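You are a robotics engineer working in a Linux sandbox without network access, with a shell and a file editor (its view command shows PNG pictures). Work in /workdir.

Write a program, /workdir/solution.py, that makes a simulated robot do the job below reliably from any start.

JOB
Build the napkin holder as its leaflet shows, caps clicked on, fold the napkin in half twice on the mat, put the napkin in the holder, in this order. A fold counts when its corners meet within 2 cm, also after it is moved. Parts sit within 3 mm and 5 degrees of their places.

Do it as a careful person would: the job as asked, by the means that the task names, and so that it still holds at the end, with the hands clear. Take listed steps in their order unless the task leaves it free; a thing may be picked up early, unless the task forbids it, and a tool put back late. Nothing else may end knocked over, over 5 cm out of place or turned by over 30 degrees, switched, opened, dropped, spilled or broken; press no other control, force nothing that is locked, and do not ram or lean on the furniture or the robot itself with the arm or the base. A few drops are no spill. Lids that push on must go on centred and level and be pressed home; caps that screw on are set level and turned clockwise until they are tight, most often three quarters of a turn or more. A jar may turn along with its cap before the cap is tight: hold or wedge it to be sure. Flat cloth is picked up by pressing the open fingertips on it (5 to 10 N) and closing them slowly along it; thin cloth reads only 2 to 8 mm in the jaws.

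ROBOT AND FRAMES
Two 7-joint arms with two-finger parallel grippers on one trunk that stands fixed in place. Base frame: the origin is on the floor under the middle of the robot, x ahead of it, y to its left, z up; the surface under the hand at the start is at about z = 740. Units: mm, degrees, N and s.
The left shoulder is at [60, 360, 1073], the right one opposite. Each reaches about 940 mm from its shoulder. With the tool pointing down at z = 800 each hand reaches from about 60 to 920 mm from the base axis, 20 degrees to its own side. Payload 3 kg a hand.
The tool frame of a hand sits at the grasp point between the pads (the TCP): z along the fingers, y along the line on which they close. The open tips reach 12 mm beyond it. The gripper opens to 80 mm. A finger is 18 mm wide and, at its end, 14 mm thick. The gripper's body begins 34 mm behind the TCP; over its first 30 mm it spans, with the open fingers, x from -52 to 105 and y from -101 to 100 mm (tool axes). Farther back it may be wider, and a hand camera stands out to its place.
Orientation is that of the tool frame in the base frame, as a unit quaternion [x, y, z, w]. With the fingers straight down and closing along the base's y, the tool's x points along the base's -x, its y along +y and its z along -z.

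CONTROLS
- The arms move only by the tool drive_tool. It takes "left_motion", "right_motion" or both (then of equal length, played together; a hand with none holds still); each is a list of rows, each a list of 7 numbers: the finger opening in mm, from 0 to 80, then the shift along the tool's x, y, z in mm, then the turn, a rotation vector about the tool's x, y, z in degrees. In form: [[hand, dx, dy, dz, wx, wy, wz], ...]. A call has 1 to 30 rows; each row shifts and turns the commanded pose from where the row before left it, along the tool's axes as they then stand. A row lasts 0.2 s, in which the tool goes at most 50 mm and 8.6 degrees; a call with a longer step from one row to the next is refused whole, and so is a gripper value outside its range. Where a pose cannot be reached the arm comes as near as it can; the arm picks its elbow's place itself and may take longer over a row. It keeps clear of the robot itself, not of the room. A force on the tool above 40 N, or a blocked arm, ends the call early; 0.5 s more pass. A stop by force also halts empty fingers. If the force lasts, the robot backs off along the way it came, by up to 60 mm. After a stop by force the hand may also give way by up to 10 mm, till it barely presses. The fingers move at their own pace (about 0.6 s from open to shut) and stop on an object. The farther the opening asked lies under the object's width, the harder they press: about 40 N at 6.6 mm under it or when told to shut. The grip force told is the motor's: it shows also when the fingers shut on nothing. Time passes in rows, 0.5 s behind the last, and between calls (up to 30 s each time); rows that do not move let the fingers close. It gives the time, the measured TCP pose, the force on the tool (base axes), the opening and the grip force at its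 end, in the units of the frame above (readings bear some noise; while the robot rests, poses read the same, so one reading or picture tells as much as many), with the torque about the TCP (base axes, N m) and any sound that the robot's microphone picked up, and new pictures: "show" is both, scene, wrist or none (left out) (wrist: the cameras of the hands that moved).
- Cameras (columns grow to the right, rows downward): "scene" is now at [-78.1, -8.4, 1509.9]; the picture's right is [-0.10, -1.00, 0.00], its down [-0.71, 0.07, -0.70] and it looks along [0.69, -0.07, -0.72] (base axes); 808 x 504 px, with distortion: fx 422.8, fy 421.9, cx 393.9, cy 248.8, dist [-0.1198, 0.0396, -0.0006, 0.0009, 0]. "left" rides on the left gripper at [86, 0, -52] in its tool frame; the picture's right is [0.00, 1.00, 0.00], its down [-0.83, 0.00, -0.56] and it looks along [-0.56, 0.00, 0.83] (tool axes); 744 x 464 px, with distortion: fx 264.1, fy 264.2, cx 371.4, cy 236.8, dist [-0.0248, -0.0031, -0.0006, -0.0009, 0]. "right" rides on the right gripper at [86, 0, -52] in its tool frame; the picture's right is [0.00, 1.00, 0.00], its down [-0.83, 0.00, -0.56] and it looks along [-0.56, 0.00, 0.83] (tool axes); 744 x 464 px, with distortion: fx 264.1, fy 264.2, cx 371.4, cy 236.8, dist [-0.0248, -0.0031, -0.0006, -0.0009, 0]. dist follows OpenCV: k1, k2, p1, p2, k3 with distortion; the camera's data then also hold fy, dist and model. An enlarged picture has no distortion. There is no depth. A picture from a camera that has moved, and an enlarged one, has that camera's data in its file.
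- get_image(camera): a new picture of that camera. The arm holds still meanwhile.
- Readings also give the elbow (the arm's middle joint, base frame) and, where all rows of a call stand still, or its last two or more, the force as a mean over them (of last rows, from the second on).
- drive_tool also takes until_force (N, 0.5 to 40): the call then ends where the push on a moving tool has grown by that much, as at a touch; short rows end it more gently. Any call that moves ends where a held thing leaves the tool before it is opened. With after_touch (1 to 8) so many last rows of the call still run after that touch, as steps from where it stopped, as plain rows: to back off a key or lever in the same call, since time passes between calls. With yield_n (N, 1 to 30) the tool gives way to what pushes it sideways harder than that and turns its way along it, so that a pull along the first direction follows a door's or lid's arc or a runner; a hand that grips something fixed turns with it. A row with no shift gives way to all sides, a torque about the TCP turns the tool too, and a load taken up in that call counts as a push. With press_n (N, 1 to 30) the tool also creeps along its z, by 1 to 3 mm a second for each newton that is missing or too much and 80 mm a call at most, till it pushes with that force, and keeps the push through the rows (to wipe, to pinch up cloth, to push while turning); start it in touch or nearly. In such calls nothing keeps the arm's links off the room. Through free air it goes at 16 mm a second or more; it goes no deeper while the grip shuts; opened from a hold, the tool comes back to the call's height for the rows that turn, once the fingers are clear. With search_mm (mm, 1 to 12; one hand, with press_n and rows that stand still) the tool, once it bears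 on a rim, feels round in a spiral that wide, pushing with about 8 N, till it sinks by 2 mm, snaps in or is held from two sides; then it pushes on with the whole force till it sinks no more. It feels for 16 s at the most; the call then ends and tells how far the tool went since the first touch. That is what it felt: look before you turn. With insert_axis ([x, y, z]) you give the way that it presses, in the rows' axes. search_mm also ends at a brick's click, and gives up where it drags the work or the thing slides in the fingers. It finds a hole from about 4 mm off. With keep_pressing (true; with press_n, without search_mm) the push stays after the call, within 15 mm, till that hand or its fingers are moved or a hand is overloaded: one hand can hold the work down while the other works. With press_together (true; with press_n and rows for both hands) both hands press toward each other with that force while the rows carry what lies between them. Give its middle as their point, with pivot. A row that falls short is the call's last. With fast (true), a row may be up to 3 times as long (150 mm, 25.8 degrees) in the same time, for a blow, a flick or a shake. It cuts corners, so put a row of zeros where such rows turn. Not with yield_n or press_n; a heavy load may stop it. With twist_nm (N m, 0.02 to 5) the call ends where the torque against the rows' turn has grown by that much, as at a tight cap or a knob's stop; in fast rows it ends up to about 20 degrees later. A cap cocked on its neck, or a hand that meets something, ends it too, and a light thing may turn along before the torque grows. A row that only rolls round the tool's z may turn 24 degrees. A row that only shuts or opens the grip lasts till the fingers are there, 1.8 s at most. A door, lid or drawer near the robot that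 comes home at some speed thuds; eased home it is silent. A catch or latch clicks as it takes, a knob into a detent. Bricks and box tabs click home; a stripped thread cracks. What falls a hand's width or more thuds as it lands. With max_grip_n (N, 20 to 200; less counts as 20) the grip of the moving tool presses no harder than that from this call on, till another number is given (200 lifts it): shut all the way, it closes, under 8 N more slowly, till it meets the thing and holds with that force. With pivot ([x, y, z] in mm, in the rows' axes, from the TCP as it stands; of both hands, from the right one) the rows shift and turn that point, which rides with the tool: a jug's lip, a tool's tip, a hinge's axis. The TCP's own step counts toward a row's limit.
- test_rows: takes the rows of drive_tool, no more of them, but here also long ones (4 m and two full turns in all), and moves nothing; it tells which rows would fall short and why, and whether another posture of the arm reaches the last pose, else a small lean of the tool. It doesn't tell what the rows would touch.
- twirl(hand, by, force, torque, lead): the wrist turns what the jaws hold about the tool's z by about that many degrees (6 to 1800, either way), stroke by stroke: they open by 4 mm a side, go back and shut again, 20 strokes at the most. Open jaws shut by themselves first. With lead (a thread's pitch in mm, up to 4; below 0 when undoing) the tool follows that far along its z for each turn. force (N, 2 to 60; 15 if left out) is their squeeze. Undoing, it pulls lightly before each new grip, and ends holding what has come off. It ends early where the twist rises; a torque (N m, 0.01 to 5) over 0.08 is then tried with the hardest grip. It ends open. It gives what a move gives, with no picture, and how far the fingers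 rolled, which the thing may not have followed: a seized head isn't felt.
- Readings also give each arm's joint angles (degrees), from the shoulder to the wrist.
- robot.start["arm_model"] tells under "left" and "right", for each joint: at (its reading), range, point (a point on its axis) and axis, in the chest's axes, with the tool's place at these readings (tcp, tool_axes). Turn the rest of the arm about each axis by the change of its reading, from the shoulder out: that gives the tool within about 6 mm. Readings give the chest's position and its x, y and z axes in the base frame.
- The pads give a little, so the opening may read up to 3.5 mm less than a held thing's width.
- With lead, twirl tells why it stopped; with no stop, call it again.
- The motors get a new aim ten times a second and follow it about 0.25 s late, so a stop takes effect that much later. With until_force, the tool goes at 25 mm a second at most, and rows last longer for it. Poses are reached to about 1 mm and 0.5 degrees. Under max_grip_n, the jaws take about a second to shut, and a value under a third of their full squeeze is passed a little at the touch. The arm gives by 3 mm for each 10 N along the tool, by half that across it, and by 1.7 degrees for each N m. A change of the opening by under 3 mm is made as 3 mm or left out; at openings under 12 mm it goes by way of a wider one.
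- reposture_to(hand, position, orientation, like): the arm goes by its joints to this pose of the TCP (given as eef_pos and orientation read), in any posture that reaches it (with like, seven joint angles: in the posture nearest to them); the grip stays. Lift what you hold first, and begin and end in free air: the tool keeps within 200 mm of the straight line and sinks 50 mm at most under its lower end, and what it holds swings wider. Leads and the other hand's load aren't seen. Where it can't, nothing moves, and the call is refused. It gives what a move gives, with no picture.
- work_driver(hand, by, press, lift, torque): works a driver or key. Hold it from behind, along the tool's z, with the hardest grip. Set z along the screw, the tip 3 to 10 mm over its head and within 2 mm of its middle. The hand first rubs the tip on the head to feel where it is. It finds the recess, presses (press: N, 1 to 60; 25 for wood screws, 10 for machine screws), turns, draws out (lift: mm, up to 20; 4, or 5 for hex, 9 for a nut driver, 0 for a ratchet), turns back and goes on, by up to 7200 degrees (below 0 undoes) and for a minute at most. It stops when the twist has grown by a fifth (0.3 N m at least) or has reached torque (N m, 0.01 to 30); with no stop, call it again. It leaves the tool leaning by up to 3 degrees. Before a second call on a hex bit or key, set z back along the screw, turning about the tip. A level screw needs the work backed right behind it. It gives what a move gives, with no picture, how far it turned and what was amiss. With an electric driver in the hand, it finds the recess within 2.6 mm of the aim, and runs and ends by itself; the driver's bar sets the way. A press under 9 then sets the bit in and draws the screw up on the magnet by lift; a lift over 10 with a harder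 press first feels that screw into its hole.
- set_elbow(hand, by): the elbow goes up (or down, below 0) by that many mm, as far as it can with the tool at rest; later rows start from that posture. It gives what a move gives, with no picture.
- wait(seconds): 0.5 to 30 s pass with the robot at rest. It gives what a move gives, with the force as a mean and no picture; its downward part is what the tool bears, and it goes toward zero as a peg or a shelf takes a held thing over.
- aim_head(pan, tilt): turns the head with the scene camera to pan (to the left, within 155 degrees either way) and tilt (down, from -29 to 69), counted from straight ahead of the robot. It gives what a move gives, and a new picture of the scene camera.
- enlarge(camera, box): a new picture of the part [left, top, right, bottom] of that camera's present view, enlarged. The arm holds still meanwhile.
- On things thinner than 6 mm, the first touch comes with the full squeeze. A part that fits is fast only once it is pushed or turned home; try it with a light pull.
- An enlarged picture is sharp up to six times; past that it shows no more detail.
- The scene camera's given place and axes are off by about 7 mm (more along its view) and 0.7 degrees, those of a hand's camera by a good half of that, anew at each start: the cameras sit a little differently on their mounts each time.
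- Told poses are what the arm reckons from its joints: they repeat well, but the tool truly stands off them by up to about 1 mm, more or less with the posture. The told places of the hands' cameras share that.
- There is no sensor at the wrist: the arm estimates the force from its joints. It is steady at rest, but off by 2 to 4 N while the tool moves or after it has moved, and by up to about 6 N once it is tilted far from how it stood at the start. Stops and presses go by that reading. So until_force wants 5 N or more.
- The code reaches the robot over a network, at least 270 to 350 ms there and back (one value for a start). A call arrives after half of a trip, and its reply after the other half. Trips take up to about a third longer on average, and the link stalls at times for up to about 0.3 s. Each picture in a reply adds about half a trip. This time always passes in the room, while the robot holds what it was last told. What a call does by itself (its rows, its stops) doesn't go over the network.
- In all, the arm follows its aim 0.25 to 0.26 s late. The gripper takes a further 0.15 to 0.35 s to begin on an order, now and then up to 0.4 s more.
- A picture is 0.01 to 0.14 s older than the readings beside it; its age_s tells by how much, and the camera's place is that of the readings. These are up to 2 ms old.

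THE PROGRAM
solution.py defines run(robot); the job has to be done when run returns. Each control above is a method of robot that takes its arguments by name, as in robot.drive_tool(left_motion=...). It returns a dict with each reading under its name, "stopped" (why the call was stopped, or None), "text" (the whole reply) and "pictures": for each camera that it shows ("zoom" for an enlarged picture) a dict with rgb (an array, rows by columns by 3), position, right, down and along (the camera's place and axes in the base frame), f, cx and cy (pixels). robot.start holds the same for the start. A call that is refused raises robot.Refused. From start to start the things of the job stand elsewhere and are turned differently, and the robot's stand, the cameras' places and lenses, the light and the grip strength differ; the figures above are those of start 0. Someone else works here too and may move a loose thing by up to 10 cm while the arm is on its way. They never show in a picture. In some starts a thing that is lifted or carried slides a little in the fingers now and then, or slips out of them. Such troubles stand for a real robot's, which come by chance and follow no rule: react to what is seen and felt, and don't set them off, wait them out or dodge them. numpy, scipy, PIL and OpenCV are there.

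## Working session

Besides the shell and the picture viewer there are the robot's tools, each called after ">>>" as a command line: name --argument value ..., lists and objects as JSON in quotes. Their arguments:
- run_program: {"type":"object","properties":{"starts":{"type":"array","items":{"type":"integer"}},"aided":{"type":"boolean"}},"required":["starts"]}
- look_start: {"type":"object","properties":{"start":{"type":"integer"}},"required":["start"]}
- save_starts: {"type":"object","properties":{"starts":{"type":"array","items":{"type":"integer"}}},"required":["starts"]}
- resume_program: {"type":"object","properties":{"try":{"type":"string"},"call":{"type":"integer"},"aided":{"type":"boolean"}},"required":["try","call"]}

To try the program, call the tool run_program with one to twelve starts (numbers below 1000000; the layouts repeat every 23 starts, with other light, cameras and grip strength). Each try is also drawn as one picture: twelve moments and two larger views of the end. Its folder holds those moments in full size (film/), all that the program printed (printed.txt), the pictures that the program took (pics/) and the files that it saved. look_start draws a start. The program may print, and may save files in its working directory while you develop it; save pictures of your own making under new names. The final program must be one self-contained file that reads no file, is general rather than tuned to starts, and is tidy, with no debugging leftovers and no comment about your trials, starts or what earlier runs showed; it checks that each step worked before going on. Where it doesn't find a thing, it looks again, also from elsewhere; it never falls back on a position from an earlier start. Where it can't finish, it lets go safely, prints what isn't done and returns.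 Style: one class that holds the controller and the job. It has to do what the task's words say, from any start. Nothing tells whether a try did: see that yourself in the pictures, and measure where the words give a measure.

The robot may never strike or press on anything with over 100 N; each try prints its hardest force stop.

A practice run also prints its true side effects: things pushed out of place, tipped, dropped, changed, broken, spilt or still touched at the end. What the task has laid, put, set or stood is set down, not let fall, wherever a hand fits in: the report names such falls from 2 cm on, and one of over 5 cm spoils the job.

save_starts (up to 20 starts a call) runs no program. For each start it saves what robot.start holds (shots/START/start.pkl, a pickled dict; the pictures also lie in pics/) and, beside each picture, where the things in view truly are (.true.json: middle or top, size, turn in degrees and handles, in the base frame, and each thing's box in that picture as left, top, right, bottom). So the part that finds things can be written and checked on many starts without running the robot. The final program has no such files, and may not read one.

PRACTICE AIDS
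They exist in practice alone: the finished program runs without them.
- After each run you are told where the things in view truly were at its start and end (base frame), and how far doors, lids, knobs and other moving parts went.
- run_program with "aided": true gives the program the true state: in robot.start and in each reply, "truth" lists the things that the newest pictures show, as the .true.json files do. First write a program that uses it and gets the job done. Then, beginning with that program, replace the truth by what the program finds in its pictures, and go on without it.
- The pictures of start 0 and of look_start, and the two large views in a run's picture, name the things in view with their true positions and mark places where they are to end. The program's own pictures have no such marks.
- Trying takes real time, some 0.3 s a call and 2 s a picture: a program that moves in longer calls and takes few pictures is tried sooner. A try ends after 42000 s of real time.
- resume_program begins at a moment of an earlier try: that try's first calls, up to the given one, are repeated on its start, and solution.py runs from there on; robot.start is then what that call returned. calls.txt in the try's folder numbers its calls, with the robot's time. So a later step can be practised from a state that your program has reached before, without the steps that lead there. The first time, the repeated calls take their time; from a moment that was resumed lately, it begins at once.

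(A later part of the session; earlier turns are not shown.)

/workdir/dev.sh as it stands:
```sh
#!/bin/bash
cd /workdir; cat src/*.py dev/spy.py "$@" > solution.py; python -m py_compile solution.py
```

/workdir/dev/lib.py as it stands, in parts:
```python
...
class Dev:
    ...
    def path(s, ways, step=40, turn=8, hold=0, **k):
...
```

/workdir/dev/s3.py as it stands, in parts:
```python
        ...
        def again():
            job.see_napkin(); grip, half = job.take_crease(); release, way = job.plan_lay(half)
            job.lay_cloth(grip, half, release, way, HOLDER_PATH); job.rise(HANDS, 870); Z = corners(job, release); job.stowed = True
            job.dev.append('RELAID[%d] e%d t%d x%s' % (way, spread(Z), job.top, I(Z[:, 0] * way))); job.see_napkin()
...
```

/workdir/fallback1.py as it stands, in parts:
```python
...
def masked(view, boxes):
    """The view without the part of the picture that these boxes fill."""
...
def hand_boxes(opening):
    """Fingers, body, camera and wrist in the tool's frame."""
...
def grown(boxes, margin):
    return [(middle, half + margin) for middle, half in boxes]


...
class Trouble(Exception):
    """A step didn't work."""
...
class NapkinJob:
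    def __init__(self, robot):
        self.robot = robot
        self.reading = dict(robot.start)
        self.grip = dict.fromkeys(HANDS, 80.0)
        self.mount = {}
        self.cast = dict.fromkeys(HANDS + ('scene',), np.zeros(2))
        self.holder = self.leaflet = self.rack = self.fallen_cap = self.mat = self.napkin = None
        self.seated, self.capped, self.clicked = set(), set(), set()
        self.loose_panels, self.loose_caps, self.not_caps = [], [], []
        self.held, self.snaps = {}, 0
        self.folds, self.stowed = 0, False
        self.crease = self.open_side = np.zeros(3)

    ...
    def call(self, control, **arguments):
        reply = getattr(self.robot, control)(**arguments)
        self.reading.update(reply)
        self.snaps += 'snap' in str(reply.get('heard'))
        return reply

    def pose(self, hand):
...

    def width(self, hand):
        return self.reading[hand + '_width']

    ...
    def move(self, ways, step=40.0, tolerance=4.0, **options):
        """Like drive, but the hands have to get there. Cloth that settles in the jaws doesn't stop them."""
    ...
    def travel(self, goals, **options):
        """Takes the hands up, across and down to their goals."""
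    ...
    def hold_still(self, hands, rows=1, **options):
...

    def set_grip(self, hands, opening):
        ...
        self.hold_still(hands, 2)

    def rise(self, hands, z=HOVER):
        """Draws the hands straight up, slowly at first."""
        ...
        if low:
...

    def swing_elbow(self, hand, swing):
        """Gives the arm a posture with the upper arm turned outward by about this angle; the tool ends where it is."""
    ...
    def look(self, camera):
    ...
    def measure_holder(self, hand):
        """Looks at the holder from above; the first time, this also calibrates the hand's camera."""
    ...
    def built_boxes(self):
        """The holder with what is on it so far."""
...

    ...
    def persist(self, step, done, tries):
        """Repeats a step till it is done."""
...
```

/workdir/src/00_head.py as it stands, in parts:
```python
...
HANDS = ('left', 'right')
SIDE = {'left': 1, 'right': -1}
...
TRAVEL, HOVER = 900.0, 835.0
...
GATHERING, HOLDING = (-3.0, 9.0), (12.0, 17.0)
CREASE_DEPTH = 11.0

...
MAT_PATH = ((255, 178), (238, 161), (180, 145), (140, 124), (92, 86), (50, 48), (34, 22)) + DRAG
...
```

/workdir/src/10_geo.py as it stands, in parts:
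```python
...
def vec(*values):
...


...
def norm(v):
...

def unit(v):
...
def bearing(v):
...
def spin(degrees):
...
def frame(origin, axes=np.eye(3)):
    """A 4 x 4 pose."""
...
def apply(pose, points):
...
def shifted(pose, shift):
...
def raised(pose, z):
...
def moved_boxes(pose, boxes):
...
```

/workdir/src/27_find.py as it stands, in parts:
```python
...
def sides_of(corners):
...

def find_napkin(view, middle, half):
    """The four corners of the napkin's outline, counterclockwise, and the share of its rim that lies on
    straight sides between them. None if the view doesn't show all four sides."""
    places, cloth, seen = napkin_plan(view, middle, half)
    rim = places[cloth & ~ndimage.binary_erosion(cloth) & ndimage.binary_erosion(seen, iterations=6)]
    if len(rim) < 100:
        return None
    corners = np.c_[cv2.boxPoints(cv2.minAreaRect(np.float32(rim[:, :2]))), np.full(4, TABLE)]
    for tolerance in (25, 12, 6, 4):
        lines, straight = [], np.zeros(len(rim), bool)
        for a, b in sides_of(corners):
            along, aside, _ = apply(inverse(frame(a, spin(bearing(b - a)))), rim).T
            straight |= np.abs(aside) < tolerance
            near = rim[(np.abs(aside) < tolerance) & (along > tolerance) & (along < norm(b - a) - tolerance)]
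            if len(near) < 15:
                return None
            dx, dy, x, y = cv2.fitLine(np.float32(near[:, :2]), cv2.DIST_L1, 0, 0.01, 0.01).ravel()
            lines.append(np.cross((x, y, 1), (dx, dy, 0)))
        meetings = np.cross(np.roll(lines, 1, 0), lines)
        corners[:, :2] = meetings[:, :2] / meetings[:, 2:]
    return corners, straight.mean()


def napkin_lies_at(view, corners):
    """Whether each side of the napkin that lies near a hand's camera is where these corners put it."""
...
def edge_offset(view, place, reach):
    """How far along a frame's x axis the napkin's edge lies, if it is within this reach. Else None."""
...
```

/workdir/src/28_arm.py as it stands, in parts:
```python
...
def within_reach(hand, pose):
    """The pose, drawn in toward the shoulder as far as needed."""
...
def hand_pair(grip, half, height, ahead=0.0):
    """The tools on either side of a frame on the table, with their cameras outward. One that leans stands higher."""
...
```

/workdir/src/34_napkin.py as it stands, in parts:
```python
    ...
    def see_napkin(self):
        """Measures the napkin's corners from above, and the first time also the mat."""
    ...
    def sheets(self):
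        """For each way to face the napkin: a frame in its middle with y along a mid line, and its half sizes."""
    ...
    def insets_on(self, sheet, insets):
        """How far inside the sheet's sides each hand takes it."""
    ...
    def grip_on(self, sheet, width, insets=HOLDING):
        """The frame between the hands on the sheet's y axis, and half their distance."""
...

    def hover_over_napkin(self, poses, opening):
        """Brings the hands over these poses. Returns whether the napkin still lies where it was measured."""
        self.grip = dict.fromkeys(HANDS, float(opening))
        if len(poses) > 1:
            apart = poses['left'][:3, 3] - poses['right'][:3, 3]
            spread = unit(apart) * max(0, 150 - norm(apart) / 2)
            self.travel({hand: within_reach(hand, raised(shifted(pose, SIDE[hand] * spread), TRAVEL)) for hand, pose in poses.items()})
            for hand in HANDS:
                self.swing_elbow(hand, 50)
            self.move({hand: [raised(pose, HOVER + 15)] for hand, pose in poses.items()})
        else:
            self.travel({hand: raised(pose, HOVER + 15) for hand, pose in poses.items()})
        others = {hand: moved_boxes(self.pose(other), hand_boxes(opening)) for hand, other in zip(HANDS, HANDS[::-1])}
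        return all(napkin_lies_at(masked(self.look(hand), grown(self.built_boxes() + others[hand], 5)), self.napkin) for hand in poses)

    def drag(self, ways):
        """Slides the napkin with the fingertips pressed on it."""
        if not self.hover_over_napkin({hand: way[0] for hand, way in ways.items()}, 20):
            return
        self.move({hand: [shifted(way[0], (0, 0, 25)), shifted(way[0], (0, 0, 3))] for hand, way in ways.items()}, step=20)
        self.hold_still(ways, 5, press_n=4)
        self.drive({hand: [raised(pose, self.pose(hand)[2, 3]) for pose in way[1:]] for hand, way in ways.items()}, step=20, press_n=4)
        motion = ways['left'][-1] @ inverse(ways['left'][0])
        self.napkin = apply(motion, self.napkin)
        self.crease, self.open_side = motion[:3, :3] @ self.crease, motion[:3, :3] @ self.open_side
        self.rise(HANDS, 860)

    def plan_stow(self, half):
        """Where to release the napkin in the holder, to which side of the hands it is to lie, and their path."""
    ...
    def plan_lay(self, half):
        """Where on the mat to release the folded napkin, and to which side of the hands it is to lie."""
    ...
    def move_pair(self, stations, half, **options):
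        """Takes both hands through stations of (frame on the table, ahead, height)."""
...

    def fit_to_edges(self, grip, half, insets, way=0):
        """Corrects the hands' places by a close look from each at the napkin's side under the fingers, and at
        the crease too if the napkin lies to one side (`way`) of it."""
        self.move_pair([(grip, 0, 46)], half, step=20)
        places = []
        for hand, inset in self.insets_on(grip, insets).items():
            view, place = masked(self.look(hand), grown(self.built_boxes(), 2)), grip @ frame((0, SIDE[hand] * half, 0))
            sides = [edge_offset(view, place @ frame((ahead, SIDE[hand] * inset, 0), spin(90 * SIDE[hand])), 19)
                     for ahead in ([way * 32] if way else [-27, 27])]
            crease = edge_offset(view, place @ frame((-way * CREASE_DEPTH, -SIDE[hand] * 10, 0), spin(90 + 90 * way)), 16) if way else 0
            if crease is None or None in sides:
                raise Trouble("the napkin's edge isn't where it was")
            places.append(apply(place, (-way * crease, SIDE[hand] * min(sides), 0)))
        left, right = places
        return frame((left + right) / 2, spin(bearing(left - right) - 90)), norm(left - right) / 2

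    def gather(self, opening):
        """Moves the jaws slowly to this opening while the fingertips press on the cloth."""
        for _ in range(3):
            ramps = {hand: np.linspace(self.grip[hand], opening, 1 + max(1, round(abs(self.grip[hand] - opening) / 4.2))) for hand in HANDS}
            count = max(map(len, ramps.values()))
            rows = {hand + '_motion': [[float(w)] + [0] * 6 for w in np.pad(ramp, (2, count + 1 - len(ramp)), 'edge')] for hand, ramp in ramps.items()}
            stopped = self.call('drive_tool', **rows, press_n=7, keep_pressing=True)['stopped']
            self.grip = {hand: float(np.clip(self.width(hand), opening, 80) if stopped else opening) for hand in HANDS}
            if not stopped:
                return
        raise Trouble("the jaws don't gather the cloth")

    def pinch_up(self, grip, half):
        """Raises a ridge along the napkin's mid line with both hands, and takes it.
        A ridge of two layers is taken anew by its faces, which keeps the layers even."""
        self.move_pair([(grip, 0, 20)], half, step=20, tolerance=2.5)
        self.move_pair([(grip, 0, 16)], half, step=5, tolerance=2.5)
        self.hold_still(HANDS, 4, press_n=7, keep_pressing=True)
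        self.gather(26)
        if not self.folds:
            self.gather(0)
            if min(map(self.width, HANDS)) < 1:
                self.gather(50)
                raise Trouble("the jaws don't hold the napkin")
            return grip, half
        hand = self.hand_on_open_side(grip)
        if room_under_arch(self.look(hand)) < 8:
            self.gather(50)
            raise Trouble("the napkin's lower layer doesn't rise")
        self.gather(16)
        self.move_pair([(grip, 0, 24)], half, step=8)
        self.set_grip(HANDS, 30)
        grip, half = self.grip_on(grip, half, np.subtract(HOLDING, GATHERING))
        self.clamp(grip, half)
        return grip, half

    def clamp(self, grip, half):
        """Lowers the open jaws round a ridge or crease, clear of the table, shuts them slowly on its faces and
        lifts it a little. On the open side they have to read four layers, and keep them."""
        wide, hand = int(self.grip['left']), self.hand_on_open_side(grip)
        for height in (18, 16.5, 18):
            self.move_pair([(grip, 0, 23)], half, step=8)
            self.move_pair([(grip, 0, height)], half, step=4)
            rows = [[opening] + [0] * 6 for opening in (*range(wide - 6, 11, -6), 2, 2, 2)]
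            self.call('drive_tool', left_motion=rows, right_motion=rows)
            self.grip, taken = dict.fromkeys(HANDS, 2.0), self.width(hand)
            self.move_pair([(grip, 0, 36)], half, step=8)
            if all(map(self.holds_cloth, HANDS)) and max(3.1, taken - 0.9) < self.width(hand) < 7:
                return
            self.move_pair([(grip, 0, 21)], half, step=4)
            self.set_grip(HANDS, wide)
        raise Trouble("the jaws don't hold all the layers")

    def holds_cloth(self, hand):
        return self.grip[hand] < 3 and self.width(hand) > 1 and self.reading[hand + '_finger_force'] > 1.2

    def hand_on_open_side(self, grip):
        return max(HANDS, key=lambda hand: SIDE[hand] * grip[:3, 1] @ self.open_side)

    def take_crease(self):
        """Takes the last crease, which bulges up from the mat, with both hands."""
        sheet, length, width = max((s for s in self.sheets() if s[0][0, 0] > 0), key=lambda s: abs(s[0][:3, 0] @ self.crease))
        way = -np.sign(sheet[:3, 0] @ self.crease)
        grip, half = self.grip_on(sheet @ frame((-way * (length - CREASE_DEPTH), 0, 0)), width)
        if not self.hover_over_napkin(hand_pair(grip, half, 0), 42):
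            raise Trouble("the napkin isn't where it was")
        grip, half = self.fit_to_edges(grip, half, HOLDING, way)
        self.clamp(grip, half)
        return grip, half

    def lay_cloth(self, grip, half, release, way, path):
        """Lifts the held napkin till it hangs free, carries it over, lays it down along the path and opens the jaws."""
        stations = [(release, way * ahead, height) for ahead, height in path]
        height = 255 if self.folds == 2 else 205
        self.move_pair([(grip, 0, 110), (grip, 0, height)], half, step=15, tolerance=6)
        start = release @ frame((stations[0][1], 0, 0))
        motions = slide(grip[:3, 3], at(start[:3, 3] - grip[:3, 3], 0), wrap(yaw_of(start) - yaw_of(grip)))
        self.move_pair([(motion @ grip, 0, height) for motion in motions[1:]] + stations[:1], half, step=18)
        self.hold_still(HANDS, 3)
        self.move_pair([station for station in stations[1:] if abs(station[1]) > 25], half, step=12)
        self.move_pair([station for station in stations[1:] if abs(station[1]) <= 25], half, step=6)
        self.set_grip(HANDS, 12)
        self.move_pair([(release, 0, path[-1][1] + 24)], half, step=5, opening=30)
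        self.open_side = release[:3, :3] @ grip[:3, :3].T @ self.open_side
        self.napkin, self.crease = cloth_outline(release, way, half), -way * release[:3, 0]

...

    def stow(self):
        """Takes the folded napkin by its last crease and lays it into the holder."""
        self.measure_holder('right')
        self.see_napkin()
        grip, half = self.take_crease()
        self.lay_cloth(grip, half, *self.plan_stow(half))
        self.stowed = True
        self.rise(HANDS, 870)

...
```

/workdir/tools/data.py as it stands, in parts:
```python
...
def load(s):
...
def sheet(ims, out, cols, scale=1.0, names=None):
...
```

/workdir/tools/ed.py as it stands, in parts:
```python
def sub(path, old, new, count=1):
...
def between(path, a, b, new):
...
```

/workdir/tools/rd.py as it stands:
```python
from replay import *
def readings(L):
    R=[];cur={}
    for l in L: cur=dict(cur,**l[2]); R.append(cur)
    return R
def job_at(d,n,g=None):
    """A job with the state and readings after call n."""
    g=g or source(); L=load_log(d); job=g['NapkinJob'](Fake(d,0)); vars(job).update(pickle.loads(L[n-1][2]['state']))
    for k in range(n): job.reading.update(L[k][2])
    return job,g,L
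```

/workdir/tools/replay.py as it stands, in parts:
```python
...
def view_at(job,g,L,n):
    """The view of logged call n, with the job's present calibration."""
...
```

```bash
cd /workdir && cat tools/replay.py; sed -n 90,118p runs/202_start281/spy.txt | cut -c1-150; ls runs/202_start281/pics | tail -12
```

```text
"""Replays a logged run through the present src; stops at call `upto`. Use: job, g = replay(dir, upto)"""
import sys, glob, pickle, os, numpy as np, cv2
sys.path.insert(0,'/workdir/tools')
from data import sheet
from PIL import Image
def rundir(s):
    s=str(s); return s if '/' in s else sorted(glob.glob(f'/workdir/runs/*_start{s}'))[-1]
def load_log(d):
    d=rundir(d); L=pickle.load(open(d+'/log.pkl','rb'))
    files=[f for f in sorted(glob.glob(d+'/pics/*.png'), key=lambda f:(int(os.path.basename(f).split('_')[0]),f)) if not os.path.basename(f).startswith('000')]
    i=max(0,len(files)-sum(len(l[2]['cams']) for l in L))
    for name,k,r,st in L:
        for c in sorted(r['cams']):
            r['cams'][c]['file']=files[i] if i<len(files) else None; i+=1
    return L
class Done(BaseException): pass
class Fake:
    class Refused(Exception): pass
    def __init__(s,d,upto):
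        s.L=load_log(d); s.i=0; s.upto=upto or len(s.L); s.start=pickle.load(open(rundir(d)+'/start.pkl','rb'))
    def __getattr__(s,name):
        def f(**k):
            if s.i>=s.upto: s.next=(name,k); raise Done()
            n,kk,r,st=s.L[s.i]
            if n!=name: print('diverged at',s.i+1,n,name); raise Done()
            s.i+=1; r=dict(r); r['pictures']={c:dict(p,rgb=np.array(Image.open(p['file']).convert('RGB'))) for c,p in r['cams'].items()}
            return r
        return f
def source():
    g={}; exec(compile(''.join(open(f).read() for f in sorted(glob.glob('/workdir/src/*.py'))),'src','exec'),g); return g
def replay(d,upto=None,g=None):
    g=g or source(); job=g['NapkinJob'](Fake(d,upto)); look=job.look; job.seen=[]
    def keep(c): v=look(c); job.seen=job.seen[-3:]+[v]; return v
    job.look=keep
    try: job.run()
    except Done: pass
    return job,g
def pic(d,n,L=None):
    L=L or load_log(d)
    while not L[n-1][2]['cams']: n-=1
    return np.array(Image.open(list(L[n-1][2]['cams'].values())[0]['file']).convert('RGB'))
def truth(r,name): return [t for t in r.get('truth') or [] if t['name']==name and 'centre' in t]
def show(d,ns,cols=2,scale=1.0,crop=None):
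    L=load_log(d); ims=[pic(d,n,L) for n in ns]
    if crop: ims=[i[crop[1]:crop[3],crop[0]:crop[2]] for i in ims]
    sheet(ims,'/workdir/v/a.png',cols,scale,list(ns))
def view_at(job,g,L,n):
    """The view of logged call n, with the job's present calibration."""
    class R:
        def get_image(s,camera): return {'pictures':{camera:dict(L[n-1][2]['cams'][camera],rgb=pic(None,n,L))}}
    for k in range(n): job.reading.update(L[k][2])
    keep=job.robot; job.robot=R(); v=g['NapkinJob'].look(job,L[n-1][1]['camera']); job.robot=keep; return v
def draw(g,v,outline,pose,scale=2,img=None,col=(255,0,0)):
    if img is None:
        img=v['rgb'].copy(); img[v['covered']>0.5]=img[v['covered']>0.5]*0.7+np.array([0,0,70]); img=cv2.resize(img,None,fx=scale,fy=scale,interpolation=cv2.INTER_CUBIC)
    pts,pix,_,_,_=g['edge_profiles'](v,outline,g['inverse'](v['camera'])@pose,2)
    for u in pix: cv2.circle(img,tuple(np.round(((u+0.5)*scale-0.5)*16).astype(int)),14,col,-1,cv2.LINE_AA,4)
    return img
np.set_printoptions(precision=2,suppress=True,linewidth=220)
#88 g>move_pair  l [634.6, 235.2, 763.6] w5.0 F[-2, 0, 4] r [634.3, 92.0, 762.3] w4.2 F[-3, -1, 0]
#89 g>move_pair  l [667.9, 235.8, 758.2] w4.6 F[-2, -1, 0] r [668.0, 92.3, 758.8] w4.2 F[-1, 1, 0]
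#90 lay_cloth>set_grip  l [668.0, 236.0, 757.4] w11.8 F[-2, -1, 0] r [668.2, 92.2, 758.8] w12.2 F[-1, 0, 0]
#91 g>move_pair  l [668.8, 235.0, 783.9] w29.6 F[-2, 0, 1] r [668.1, 93.1, 783.1] w30.0 F[-2, 1, -2]
#92 lay2>corners camera=left
#93 fold>lay2 camera=right
#94 g>move_pair  l [668.9, 236.1, 782.8] w43.7 F[-2, -2, 0] r [668.4, 92.1, 782.9] w44.1 F[-2, 1, -1]
#95 g>move_pair  l [668.4, 235.5, 761.3] w43.7 F[-2, -1, 0] r [668.9, 92.5, 761.2] w44.1 F[-1, 2, 1]
#96 g>move_pair  l [718.4, 235.6, 782.9] w43.7 F[-1, 0, 0] r [719.0, 92.6, 785.4] w44.1 F[-2, 0, -1]
#97 fold>rise  l [717.9, 235.6, 869.8] w43.7 F[-1, 1, -1] r [718.9, 91.8, 869.3] w44.1 F[-1, 0, -1]
#98 spread_now>corners_now camera=left
#99 park>travel  r [481.6, -701.6, 1015.8] w44.1 F[0, 1, -1]
#100 park>travel  r [480.0, -699.4, 1019.9] w44.1 F[1, 1, -1]
#101 views>travel  l [498.9, 164.6, 1071.5] w43.7 F[-1, -1, 2]
#102 see_napkin>views camera=left
#103 hover_over_napkin>travel  l [682.0, 315.1, 899.4] w43.7 F[-2, 0, 2] r [684.4, 14.9, 897.6] w41.2 F[0, 0, -1]
#104 take_crease>hover_over_napkin  l [682.9, 235.2, 850.8] w43.7 F[-2, -1, 0] r [683.5, 94.3, 850.2] w41.2 F[-1, 0, 0]
#105 take_crease>hover_over_napkin camera=left
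#106 take_crease>hover_over_napkin camera=right
#106    TROUBLE the napkin isn't where it was
#107 free_hands>rise  l [682.9, 235.5, 899.6] w43.7 F[-2, -2, 0] r [683.7, 94.4, 900.3] w41.2 F[-1, 0, -3]
#108 park>travel  r [476.8, -700.0, 1017.6] w41.2 F[0, 1, -1]
#109 park>travel  r [480.5, -699.8, 1019.7] w41.2 F[0, 1, -1]
#110 views>travel  l [504.1, 161.2, 1070.8] w43.7 F[-2, 1, 0]
#111 see_napkin>views camera=left
#112 hover_over_napkin>travel  l [680.7, 316.5, 898.9] w43.7 F[-3, -1, 1] r [685.4, 15.8, 896.0] w41.2 F[-1, 0, 0]
#113 hover_over_napkin>travel  l [681.5, 315.6, 899.7] w43.7 F[-3, -1, 1] r [687.7, 15.5, 900.3] w41.2 F[-1, 0, -1]
#114 take_crease>hover_over_napkin  l [683.5, 235.8, 850.2] w43.7 F[-3, 0, 1] r [685.1, 95.7, 849.9] w41.2 F[-1, 0, 0]
#115 take_crease>hover_over_napkin camera=left
128_left.json
128_left.png
131_left.json
131_left.png
132_right.json
132_right.png
138_left.json
138_left.png
142_left.json
142_left.png
144_right.json
144_right.png
```

```bash
cd /workdir/tools && cat > t1.py <<'E'
from rd import *
import sys
d=sys.argv[1]; ns=list(map(int,sys.argv[2:]))
ims=[]
for n in ns:
    job,g,L=job_at(d,n); v=view_at(job,g,L,n); hand=L[n-1][1]['camera']; other=[h for h in g['HANDS'] if h!=hand][0]
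    v=g['masked'](v,g['grown'](job.built_boxes()+g['moved_boxes'](job.pose(other),g['hand_boxes'](42)),5))
    corners=job.napkin
    places, cloth, seen = g['napkin_plan'](v, corners.mean(0)[:2], 260)
    depths = np.array([(places - a) @ g['heading'](g['bearing'](b - a) + 90) for a, b in g['sides_of'](corners)])
    depth = depths.min(0)
    local = g['apply'](g['inverse'](g['frame'](g['at'](v['tool'][:3, 3], 740), g['spin'](g['yaw_of'](v['tool'])))), places)
    band = seen & (np.abs(depth) > 7) & (np.abs(depth) < 19) & (g['norm'](local) < 200) & (local[..., 0] > -90)
    sides = [band & (depths.argmin(0) == side) for side in range(4)]
    print(n,[(int(s.sum()),round(float(np.mean(cloth[s]==(depth[s]>0))),2)) for s in sides if s.sum()], np.round(corners[:,:2]).tolist())
    im=np.zeros(cloth.shape+(3,),np.uint8); im[seen]=60; im[cloth]=200; im[band&(cloth!=(depth>0))]=(255,0,0); im[band&(cloth==(depth>0)),1]=160
    ims+= [v['rgb'], cv2.resize(im[::-1,::-1],(744,464))]
sheet(ims,'/workdir/v/a.png',2,0.7)
E
python t1.py 281 105 106
```

```text
105 [(1075, 1.0), (1072, 0.94), (1912, 1.0)] [[516.0, 246.0], [520.0, 75.0], [695.0, 78.0], [694.0, 247.0]]
106 [(1121, 0.71), (1867, 0.98), (1136, 0.56)] [[516.0, 246.0], [520.0, 75.0], [695.0, 78.0], [694.0, 247.0]]
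```

View /workdir/v/a.png

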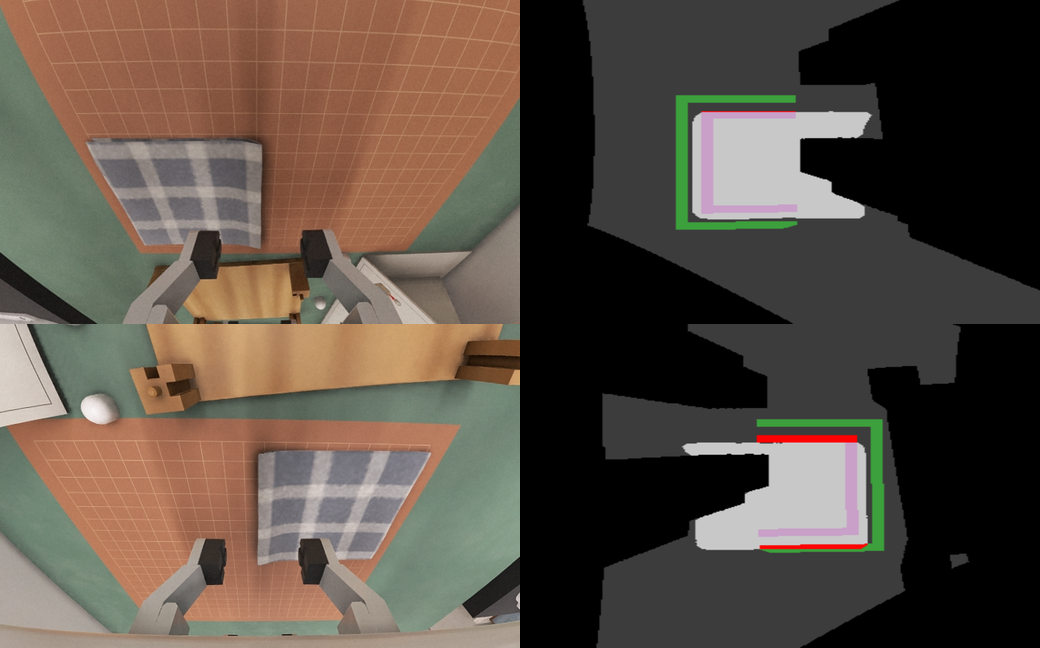

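```bash
cd /workdir/tools && cat > t2.py <<'E'
from rd import *
import sys,re
for r in sys.argv[1:]:
  for d in sorted(glob.glob('/workdir/runs/%s_start*'%r)):
    try: L=pickle.load(open(d+'/log.pkl','rb'))
    except: continue
    R=readings(L); o=[]
    for n,l in enumerate(L):
        if l[3] and l[3][-1]=='clamp' and l[0]=='drive_tool' and l[1]['left_motion'][-1][0]==2:
            st=pickle.loads(l[2]['state']); os_=st['open_side']; a=np.array(R[n]['left_eef_pos'])-R[n]['right_eef_pos']
            hs=('left','right') if a@os_>0 else ('right','left')
            o.append('%s#%d '%('T' if st['folds']==2 else 'P',n+1)+' '.join('%.1f,%d>%.1f,%d'%(R[n][h+'_width'],R[n][h+'_finger_force'],R[n+1][h+'_width'],R[n+1][h+'_finger_force']) for h in hs))
    s=open(d+'/summary.txt').read() if os.path.exists(d+'/summary.txt') else ''
    print(d.split('start')[-1],' | '.join(o),re.findall(r' e\d+ top\d+',s)[1:])
E
python t2.py 201 202
```

```text
207 P#261 4.4,12>4.4,11 2.0,1>2.0,1 [' e15 top26']
208 P#307 4.3,12>4.3,12 2.3,40>2.3,41 | T#336 4.5,13>4.5,13 2.5,39>2.5,39 [' e11 top16', ' e7 top22']
209 P#240 4.7,9>4.7,8 2.2,0>2.2,0 | P#246 4.7,9>4.7,9 2.2,3>2.2,3 | T#274 5.0,10>4.7,9 3.1,4>2.8,3 [' e17 top26', ' e66 top40']
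210 P#311 5.1,8>5.1,9 4.4,7>4.4,7 | T#342 5.0,11>4.8,11 4.1,8>4.1,9 [' e13 top16', ' e5 top22']
211 P#399 4.0,16>4.0,16 4.0,13>4.0,12 | T#429 4.3,17>4.3,17 2.5,34>2.5,34 [' e23 top19', ' e5 top21']
212 P#277 4.3,13>4.3,13 2.2,7>2.2,7 | T#321 4.3,14>4.3,14 3.8,10>2.2,4 [' e15 top24', ' e64 top37']
215 P#288 4.4,11>4.4,12 4.0,10>4.0,9 | T#316 4.2,13>4.2,12 3.6,13>3.6,13 [' e9 top17', ' e5 top22']
217 P#298 4.9,9>4.9,8 4.1,4>4.1,5 | T#326 4.9,10>4.9,10 4.1,6>4.1,6 [' e9 top16', ' e9 top23']
220 P#268 4.5,10>4.5,10 4.5,8>4.5,8 | T#297 4.5,14>4.2,14 4.2,9>4.2,9 [' e10 top16', ' e64 top44']
222 P#299 4.4,13>4.4,13 4.0,9>4.0,10 | T#328 4.5,13>4.5,13 4.0,10>4.0,10 [' e12 top16', ' e5 top21']
227 P#335 4.4,13>4.4,14 3.9,10>3.6,10 | T#365 4.7,15>4.7,14 3.4,18>3.4,18 [' e13 top16', ' e6 top21']
229  []
230 P#91 4.4,6>4.4,5 3.0,2>3.0,2 [' e8 top26']
232 P#86 4.5,10>4.5,10 4.2,7>4.2,7 | T#115 5.1,15>2.1,34 4.5,10>3.0,5 | T#124 3.6,5>3.6,5 2.4,34>2.4,33 [' e6 top11']
235 P#80 4.4,12>4.4,12 3.9,11>3.9,10 | T#111 5.2,14>3.1,4 4.4,13>2.3,4 | T#119 3.4,6>3.4,6 3.6,9>3.6,9 [' e7 top11']
238 P#97 4.5,13>4.5,13 3.8,11>3.8,11 | T#126 3.5,12>3.1,11 1.8,0>1.8,0 | T#132 4.2,14>4.2,13 2.1,1>1.8,0 | T#138 4.2,16>4.2,16 2.1,0>2.1,0 | T#155 3.8,15>3.8,14 2.1,0>2.1,0 | T#161 4.2,13>4.2,13 3.8,11>3.5,12 [' e10 top16']
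240 P#110 4.5,12>4.5,12 4.0,10>4.0,10 | T#139 3.0,6>3.0,6 1.8,0>1.8,0 | T#145 2.5,4>2.2,4 1.5,0>1.5,0 | T#151 2.5,1>2.5,1 2.5,0>2.5,0 | T#168 2.5,2>2.5,2 2.0,0>2.0,0 | T#174 2.2,3>2.2,3 2.2,12>2.5,0 | T#181 2.2,2>2.2,2 2.2,12>2.2,12 [' e7 top12']
243 P#95 4.4,13>4.4,13 3.7,10>3.7,9 | T#124 1.4,0>1.4,0 4.4,13>2.4,0 | T#131 1.4,0>1.4,0 4.1,10>3.7,11 | T#137 2.0,0>2.0,0 3.4,9>3.4,9 [' e7 top12']
253 P#88 4.6,13>4.6,13 3.7,10>3.7,10 | T#118 2.3,4>2.3,3 2.8,2>2.1,38 | T#124 2.3,3>2.3,2 3.0,5>2.8,5 | T#130 2.3,1>2.3,1 3.0,6>3.0,6 [' e10 top12']
255 P#85 4.3,11>4.3,11 2.2,1>2.2,1 | P#91 4.2,13>4.2,13 2.2,1>2.2,1 [' e19 top27']
258 P#78 4.5,9>4.5,10 4.2,12>4.2,11 | T#107 4.2,9>4.2,9 3.8,6>3.8,6 [' e9 top13']
276 P#89 4.4,11>4.4,11 3.7,6>3.7,5 | T#120 4.2,8>3.7,7 3.5,6>3.5,6 [' e9 top12']
278 P#77 4.3,13>4.3,12 2.3,2>2.0,2 [' e10 top23']
281 P#82 4.4,10>4.4,11 4.0,9>4.0,8 [' e7 top13']
```

```bash
cd /workdir/tools && cat > e1.py <<'E'
from ed import *
between('34_napkin','''        self.gather(16)
        self.move_pair([(grip, 0, 24)], half, step=8)''','''    def holds_cloth(self, hand):''','''        self.gather(16)
        self.move_pair([(grip, 0, 24)], half, step=8)
        self.set_grip(HANDS, 30)
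        grip, half = self.grip_on(grip, half, np.subtract(HOLDING, GATHERING))
        if not self.clamp(grip, half, 18):
            self.press_on(grip, half)
            self.gather(72)
            raise Trouble("the ridge doesn't hold all the layers")
        return grip, half

    def press_on(self, grip, half):
        self.move_pair([(grip, 0, 20)], half, step=20, tolerance=2.5)
        self.move_pair([(grip, 0, 16)], half, step=5, tolerance=2.5)
        self.hold_still(HANDS, 4, press_n=7, keep_pressing=True)

    def clamp(self, grip, half, height):
        """Lowers the open jaws round a ridge or crease, clear of the table, shuts them slowly on its faces and
        lifts it a little. Returns whether they have all layers and keep them; if not, they open again."""
        wide, hand = int(self.grip['left']), self.hand_on_open_side(grip)
        self.move_pair([(grip, 0, 23)], half, step=8)
        self.move_pair([(grip, 0, height)], half, step=4)
        rows = [[opening] + [0] * 6 for opening in (*range(wide - 6, 11, -6), 2, 2, 2)]
        self.call('drive_tool', left_motion=rows, right_motion=rows)
        self.grip, taken = dict.fromkeys(HANDS, 2.0), self.width(hand)
        if self.holds_all_layers(grip):
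            self.move_pair([(grip, 0, 36)], half, step=8)
            if self.holds_all_layers(grip) and self.width(hand) > taken - 0.9:
                return True
            self.move_pair([(grip, 0, 21)], half, step=4)
        self.set_grip(HANDS, wide)
        return False

    def holds_all_layers(self, grip):
        """Whether the jaws read four layers of a napkin that was folded before. On its closed side they may squeeze them flat."""
        if self.folds + self.pinching < 2:
            return all(map(self.holds_cloth, HANDS))
        opened, closed = sorted(HANDS, key=lambda hand: hand != self.hand_on_open_side(grip))
        return 3.6 < self.width(opened) < 7 and (3.3 < self.width(closed) < 7 or self.reading[closed + '_finger_force'] > 28)

''')
E
cat ed.py
```

```text
def sub(path, old, new, count=1):
    path = '/workdir/' + (path if '.' in path else 'src/%s.py' % path); s = open(path).read(); assert s.count(old) >= 1, (path, old); open(path, 'w').write(s.replace(old, new, count))
def between(path, a, b, new):
    path = '/workdir/' + (path if '.' in path else 'src/%s.py' % path); s = open(path).read(); i = s.index(a); j = s.index(b, i) if b else len(s); open(path, 'w').write(s[:i] + new + s[j:])
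```

```bash
cd /workdir && cat runs/19[5-9]_*/summary.txt runs/20[0-2]_*/summary.txt | grep -o 'e[0-9]* top[0-9]* x[^|]*| see([^)]*)' | sed 's/ x\[[^|]*|//' | sort -t e -k2 -n | tr '\n' ';'
```

```text
e6 top11 see(1.00 167x175x169x175);e7 top11 see(1.00 176x168x177x171);e7 top12 see(0.99 174x168x176x169);e7 top12 see(1.00 169x172x167x176);e7 top13 see(1.00 171x174x168x178);e8 top26 see(0.99 170x171x170x177);e9 top12 see(1.00 175x169x175x170);e9 top13 see(1.00 169x175x169x179);e9 top16 see(1.00 177x167x177x169);e9 top17 see(1.00 175x169x175x167);e10 top12 see(1.00 171x177x169x177);e10 top16 see(1.00 173x168x175x173);e10 top16 see(1.00 177x169x174x168);e10 top23 see(1.00 169x182x167x175);e11 top16 see(1.00 164x168x164x169);e12 top16 see(1.00 164x169x165x169);e13 top16 see(0.99 164x171x166x168);e13 top16 see(0.99 165x173x167x167);e15 top24 see(0.97 178x182x161x176);e15 top26 see(0.98 174x182x165x178);e17 top26 see(0.96 178x182x163x177);e19 top27 see(0.96 178x185x162x179);e23 top19 see(1.00 163x169x167x170);e337 top11 see(0.90 175x331x169x336);e337 top11 see(0.95 174x332x166x337);e337 top11 see(0.99 173x330x166x336);e337 top11 see(0.99 174x331x166x336);e337 top11 see(0.99 174x331x167x337);e337 top12 see(0.93 174x326x171x336);e337 top12 see(0.99 174x325x166x338);e337 top13 see(0.96 171x332x173x336);e337 top14 see(1.00 174x332x173x337);e337 top9 see(1.00 170x331x170x336);e338 top10 see(0.96 170x330x171x336);e338 top10 see(0.98 172x327x170x337);e338 top10 see(1.00 171x325x167x338);e338 top11 see(0.98 171x331x168x337);e338 top11 see(0.99 176x325x167x339);e338 top12 see(0.93 173x329x168x335);e338 top12 see(0.98 175x333x166x335);e338 top12 see(1.00 174x330x167x337);e338 top13 see(1.00 175x325x169x338);e338 top6 see(1.00 169x332x167x337);e338 top9 see(1.00 171x326x167x335);e338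 top9 see(1.00 171x329x167x336);e339 top11 see(1.00 175x326x166x338);cat: 'runs/19[5-9]_*/summary.txt': No such file or directory
```

```bash
cd /workdir/tools && cat > e1.py <<'E'
from ed import *
between('34_napkin','''    def hover_over_napkin(self''','''    def drag(self''','''    def hover_over_napkin(self, poses, opening):
        """Brings the hands over these poses. Returns whether the napkin still lies where it was measured."""
        self.grip = dict.fromkeys(HANDS, float(opening))
        if len(poses) > 1:
            apart = poses['left'][:3, 3] - poses['right'][:3, 3]
            spread = unit(apart) * max(0, 150 - norm(apart) / 2)
            self.travel({hand: within_reach(hand, raised(shifted(pose, SIDE[hand] * spread), TRAVEL)) for hand, pose in poses.items()})
            for hand in HANDS:
                self.swing_elbow(hand, 50)
            self.move({hand: [raised(pose, HOVER + 15)] for hand, pose in poses.items()})
        else:
            self.travel({hand: raised(pose, HOVER + 15) for hand, pose in poses.items()})
        others = {hand: moved_boxes(self.pose(other), hand_boxes(opening)) for hand, other in zip(HANDS, HANDS[::-1])}
        return all(napkin_lies_at(masked(self.look(hand), grown(self.built_boxes() + others[hand], 5)), self.napkin) for hand in poses)

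''')
between('34_napkin','''    def fit_to_edges(self''','''    def gather(self''','''    def fit_to_edges(self, grip, half, insets, way=0, trust=False):
        """Corrects the hands' places by a close look from each at the napkin's side under the fingers, and at the
        crease too if the napkin lies to one side (`way`) of it. With `trust`, an edge that isn't clear is left as it is."""
        self.move_pair([(grip, 0, 46)], half, step=20)
        places = []
        for hand, inset in self.insets_on(grip, insets).items():
            view, place = masked(self.look(hand), grown(self.built_boxes(), 2)), grip @ frame((0, SIDE[hand] * half, 0))
            sides = [edge_offset(view, place @ frame((ahead, SIDE[hand] * inset, 0), spin(90 * SIDE[hand])), 19)
                     for ahead in ([way * 32] if way else [-27, 27])]
            crease = edge_offset(view, place @ frame((-way * CREASE_DEPTH, -SIDE[hand] * 10, 0), spin(90 + 90 * way)), 18) if way else 0
            if (crease is None or None in sides) and not trust:
                raise Trouble("the napkin's edge isn't where it was")
            places.append(apply(place, (-way * (crease or 0), SIDE[hand] * min(side or 0 for side in sides), 0)))
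        left, right = places
        return frame((left + right) / 2, spin(bearing(left - right) - 90)), norm(left - right) / 2

    def press_on(self, grip, half):
        self.move_pair([(grip, 0, 20)], half, step=20, tolerance=2.5)
        self.move_pair([(grip, 0, 16)], half, step=5, tolerance=2.5)
        self.hold_still(HANDS, 4, press_n=7, keep_pressing=True)

''')
between('34_napkin','''        self.move_pair([(grip, 0, 20)], half, step=20, tolerance=2.5)
        self.move_pair([(grip, 0, 16)], half, step=5, tolerance=2.5)
        self.hold_still(HANDS, 4, press_n=7, keep_pressing=True)
        self.gather(26)''','''        if not self.folds:''','''        self.press_on(grip, half)
        self.gather(26)
''')
between('34_napkin','''        self.clamp(grip, half)
        return grip, half

    def clamp''','''    def holds_cloth(self, hand):''','''        if not self.clamp(grip, half, 18, self.holds_four_layers):
            self.press_on(grip, half)
            self.gather(72)
            raise Trouble("the ridge doesn't hold all the layers")
        return grip, half

    def clamp(self, grip, half, height, holds):
        """Lowers the open jaws round a ridge or crease, clear of the table, shuts them slowly on its faces and
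        lifts it a little. Returns whether they hold it as they should and keep it; if not, they open again."""
        wide, hand = int(self.grip['left']), self.hand_on_open_side(grip)
        self.move_pair([(grip, 0, 23)], half, step=8)
        self.move_pair([(grip, 0, height)], half, step=4)
        rows = [[opening] + [0] * 6 for opening in (*range(wide - 6, 11, -6), 2, 2, 2)]
        self.call('drive_tool', left_motion=rows, right_motion=rows)
        self.grip, taken = dict.fromkeys(HANDS, 2.0), self.width(hand)
        if holds(grip):
            self.move_pair([(grip, 0, 36)], half, step=8)
            if holds(grip) and self.width(hand) > taken - 0.9:
                return True
            self.move_pair([(grip, 0, 21)], half, step=4)
        self.set_grip(HANDS, wide)
        return False

    def holds_four_layers(self, grip):
        """Whether both jaws read four layers. Where these are joined by a fold, the jaws may squeeze them flat instead."""
        opened, closed = sorted(HANDS, key=lambda hand: hand != self.hand_on_open_side(grip))
        return 3.6 < self.width(opened) < 7 and (3.3 < self.width(closed) < 7 or self.reading[closed + '_finger_force'] > 28)

    def holds_any_layers(self, grip):
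        return all(map(self.holds_cloth, HANDS))

''')
between('34_napkin','''    def take_crease(self):''','''    def lay_cloth(''','''    def take_crease(self):
        """Takes the last crease, which bulges up from the mat, with both hands. After many misses, any hold will do."""
        self.see_napkin()
        sheet, length, width = max((s for s in self.sheets() if s[0][0, 0] > 0), key=lambda s: abs(s[0][:3, 0] @ self.crease))
        way = -np.sign(sheet[:3, 0] @ self.crease)
        grip, half = self.grip_on(sheet @ frame((-way * (length - CREASE_DEPTH), 0, 0)), width)
        in_place = self.hover_over_napkin(hand_pair(grip, half, 0), 42)
        grip, half = self.fit_to_edges(grip, half, HOLDING, way, trust=in_place)
        for height in (18, 16.5, 18):
            if self.clamp(grip, half, height, self.holds_four_layers if self.folds == 2 and self.misses < 7 else self.holds_any_layers):
                return grip, half
            self.misses += 1
        raise Trouble("the jaws don't hold all the layers")

''')
sub('34_napkin','''        self.hold_still(HANDS, 3)
''','''        self.hold_still(HANDS, 3)
        if not self.holds_any_layers(grip):
            raise Trouble('the napkin has slipped from the jaws')
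''')
between('34_napkin','''    def stow(self):''','','''    def lies_folded(self):
        """Whether the napkin's outline is a clean rectangle of the size that its folds should give it."""
        return self.see_napkin() > 0.85 and has_sides(self.napkin, NAPKIN / 2, NAPKIN / self.folds)

    def lay_again(self):
        """Lifts an untidy fold by its crease, which lets the layers hang straight, and lays it on the mat anew."""
        grip, half = self.take_crease()
        self.lay_cloth(grip, half, *self.plan_lay(half), MAT_PATH)
        self.rise(HANDS, 870)

    def stow(self):
        """Takes the folded napkin by its last crease and lays it into the holder."""
        self.measure_holder('right')
        grip, half = self.take_crease()
        self.lay_cloth(grip, half, *self.plan_stow(half))
        self.stowed = True
        self.rise(HANDS, 870)

    def fold_and_stow(self):
        for folds in (1, 2):
            self.persist(self.fold, lambda: self.folds == folds, 10)
            self.persist(self.lay_again, self.lies_folded, 3)
        self.persist(self.stow, lambda: self.stowed, 5)
''')
sub('30_job','''self.folds, self.stowed = 0, False''','''self.folds, self.misses, self.stowed = 0, 0, False''')
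sub('00_head','''CREASE_DEPTH = 11.0''','''NAPKIN, CREASE_DEPTH = 336.0, 11.0''')
sub('27_find','''def find_napkin(view''','''def has_sides(corners, short, long):
    lengths = sorted(norm(b - a) for a, b in sides_of(corners))
    return np.abs(vec(*lengths) - (short, short, long, long)).max() < 20


def find_napkin(view''')
E
python e1.py && cd .. && ./dev.sh dev/m6.py dev/lay.py && grep -n "def vec" -A3 src/10_geo.py
```

```text
5:def vec(*values):
6-    return np.array(values, float)
7-
8-
```

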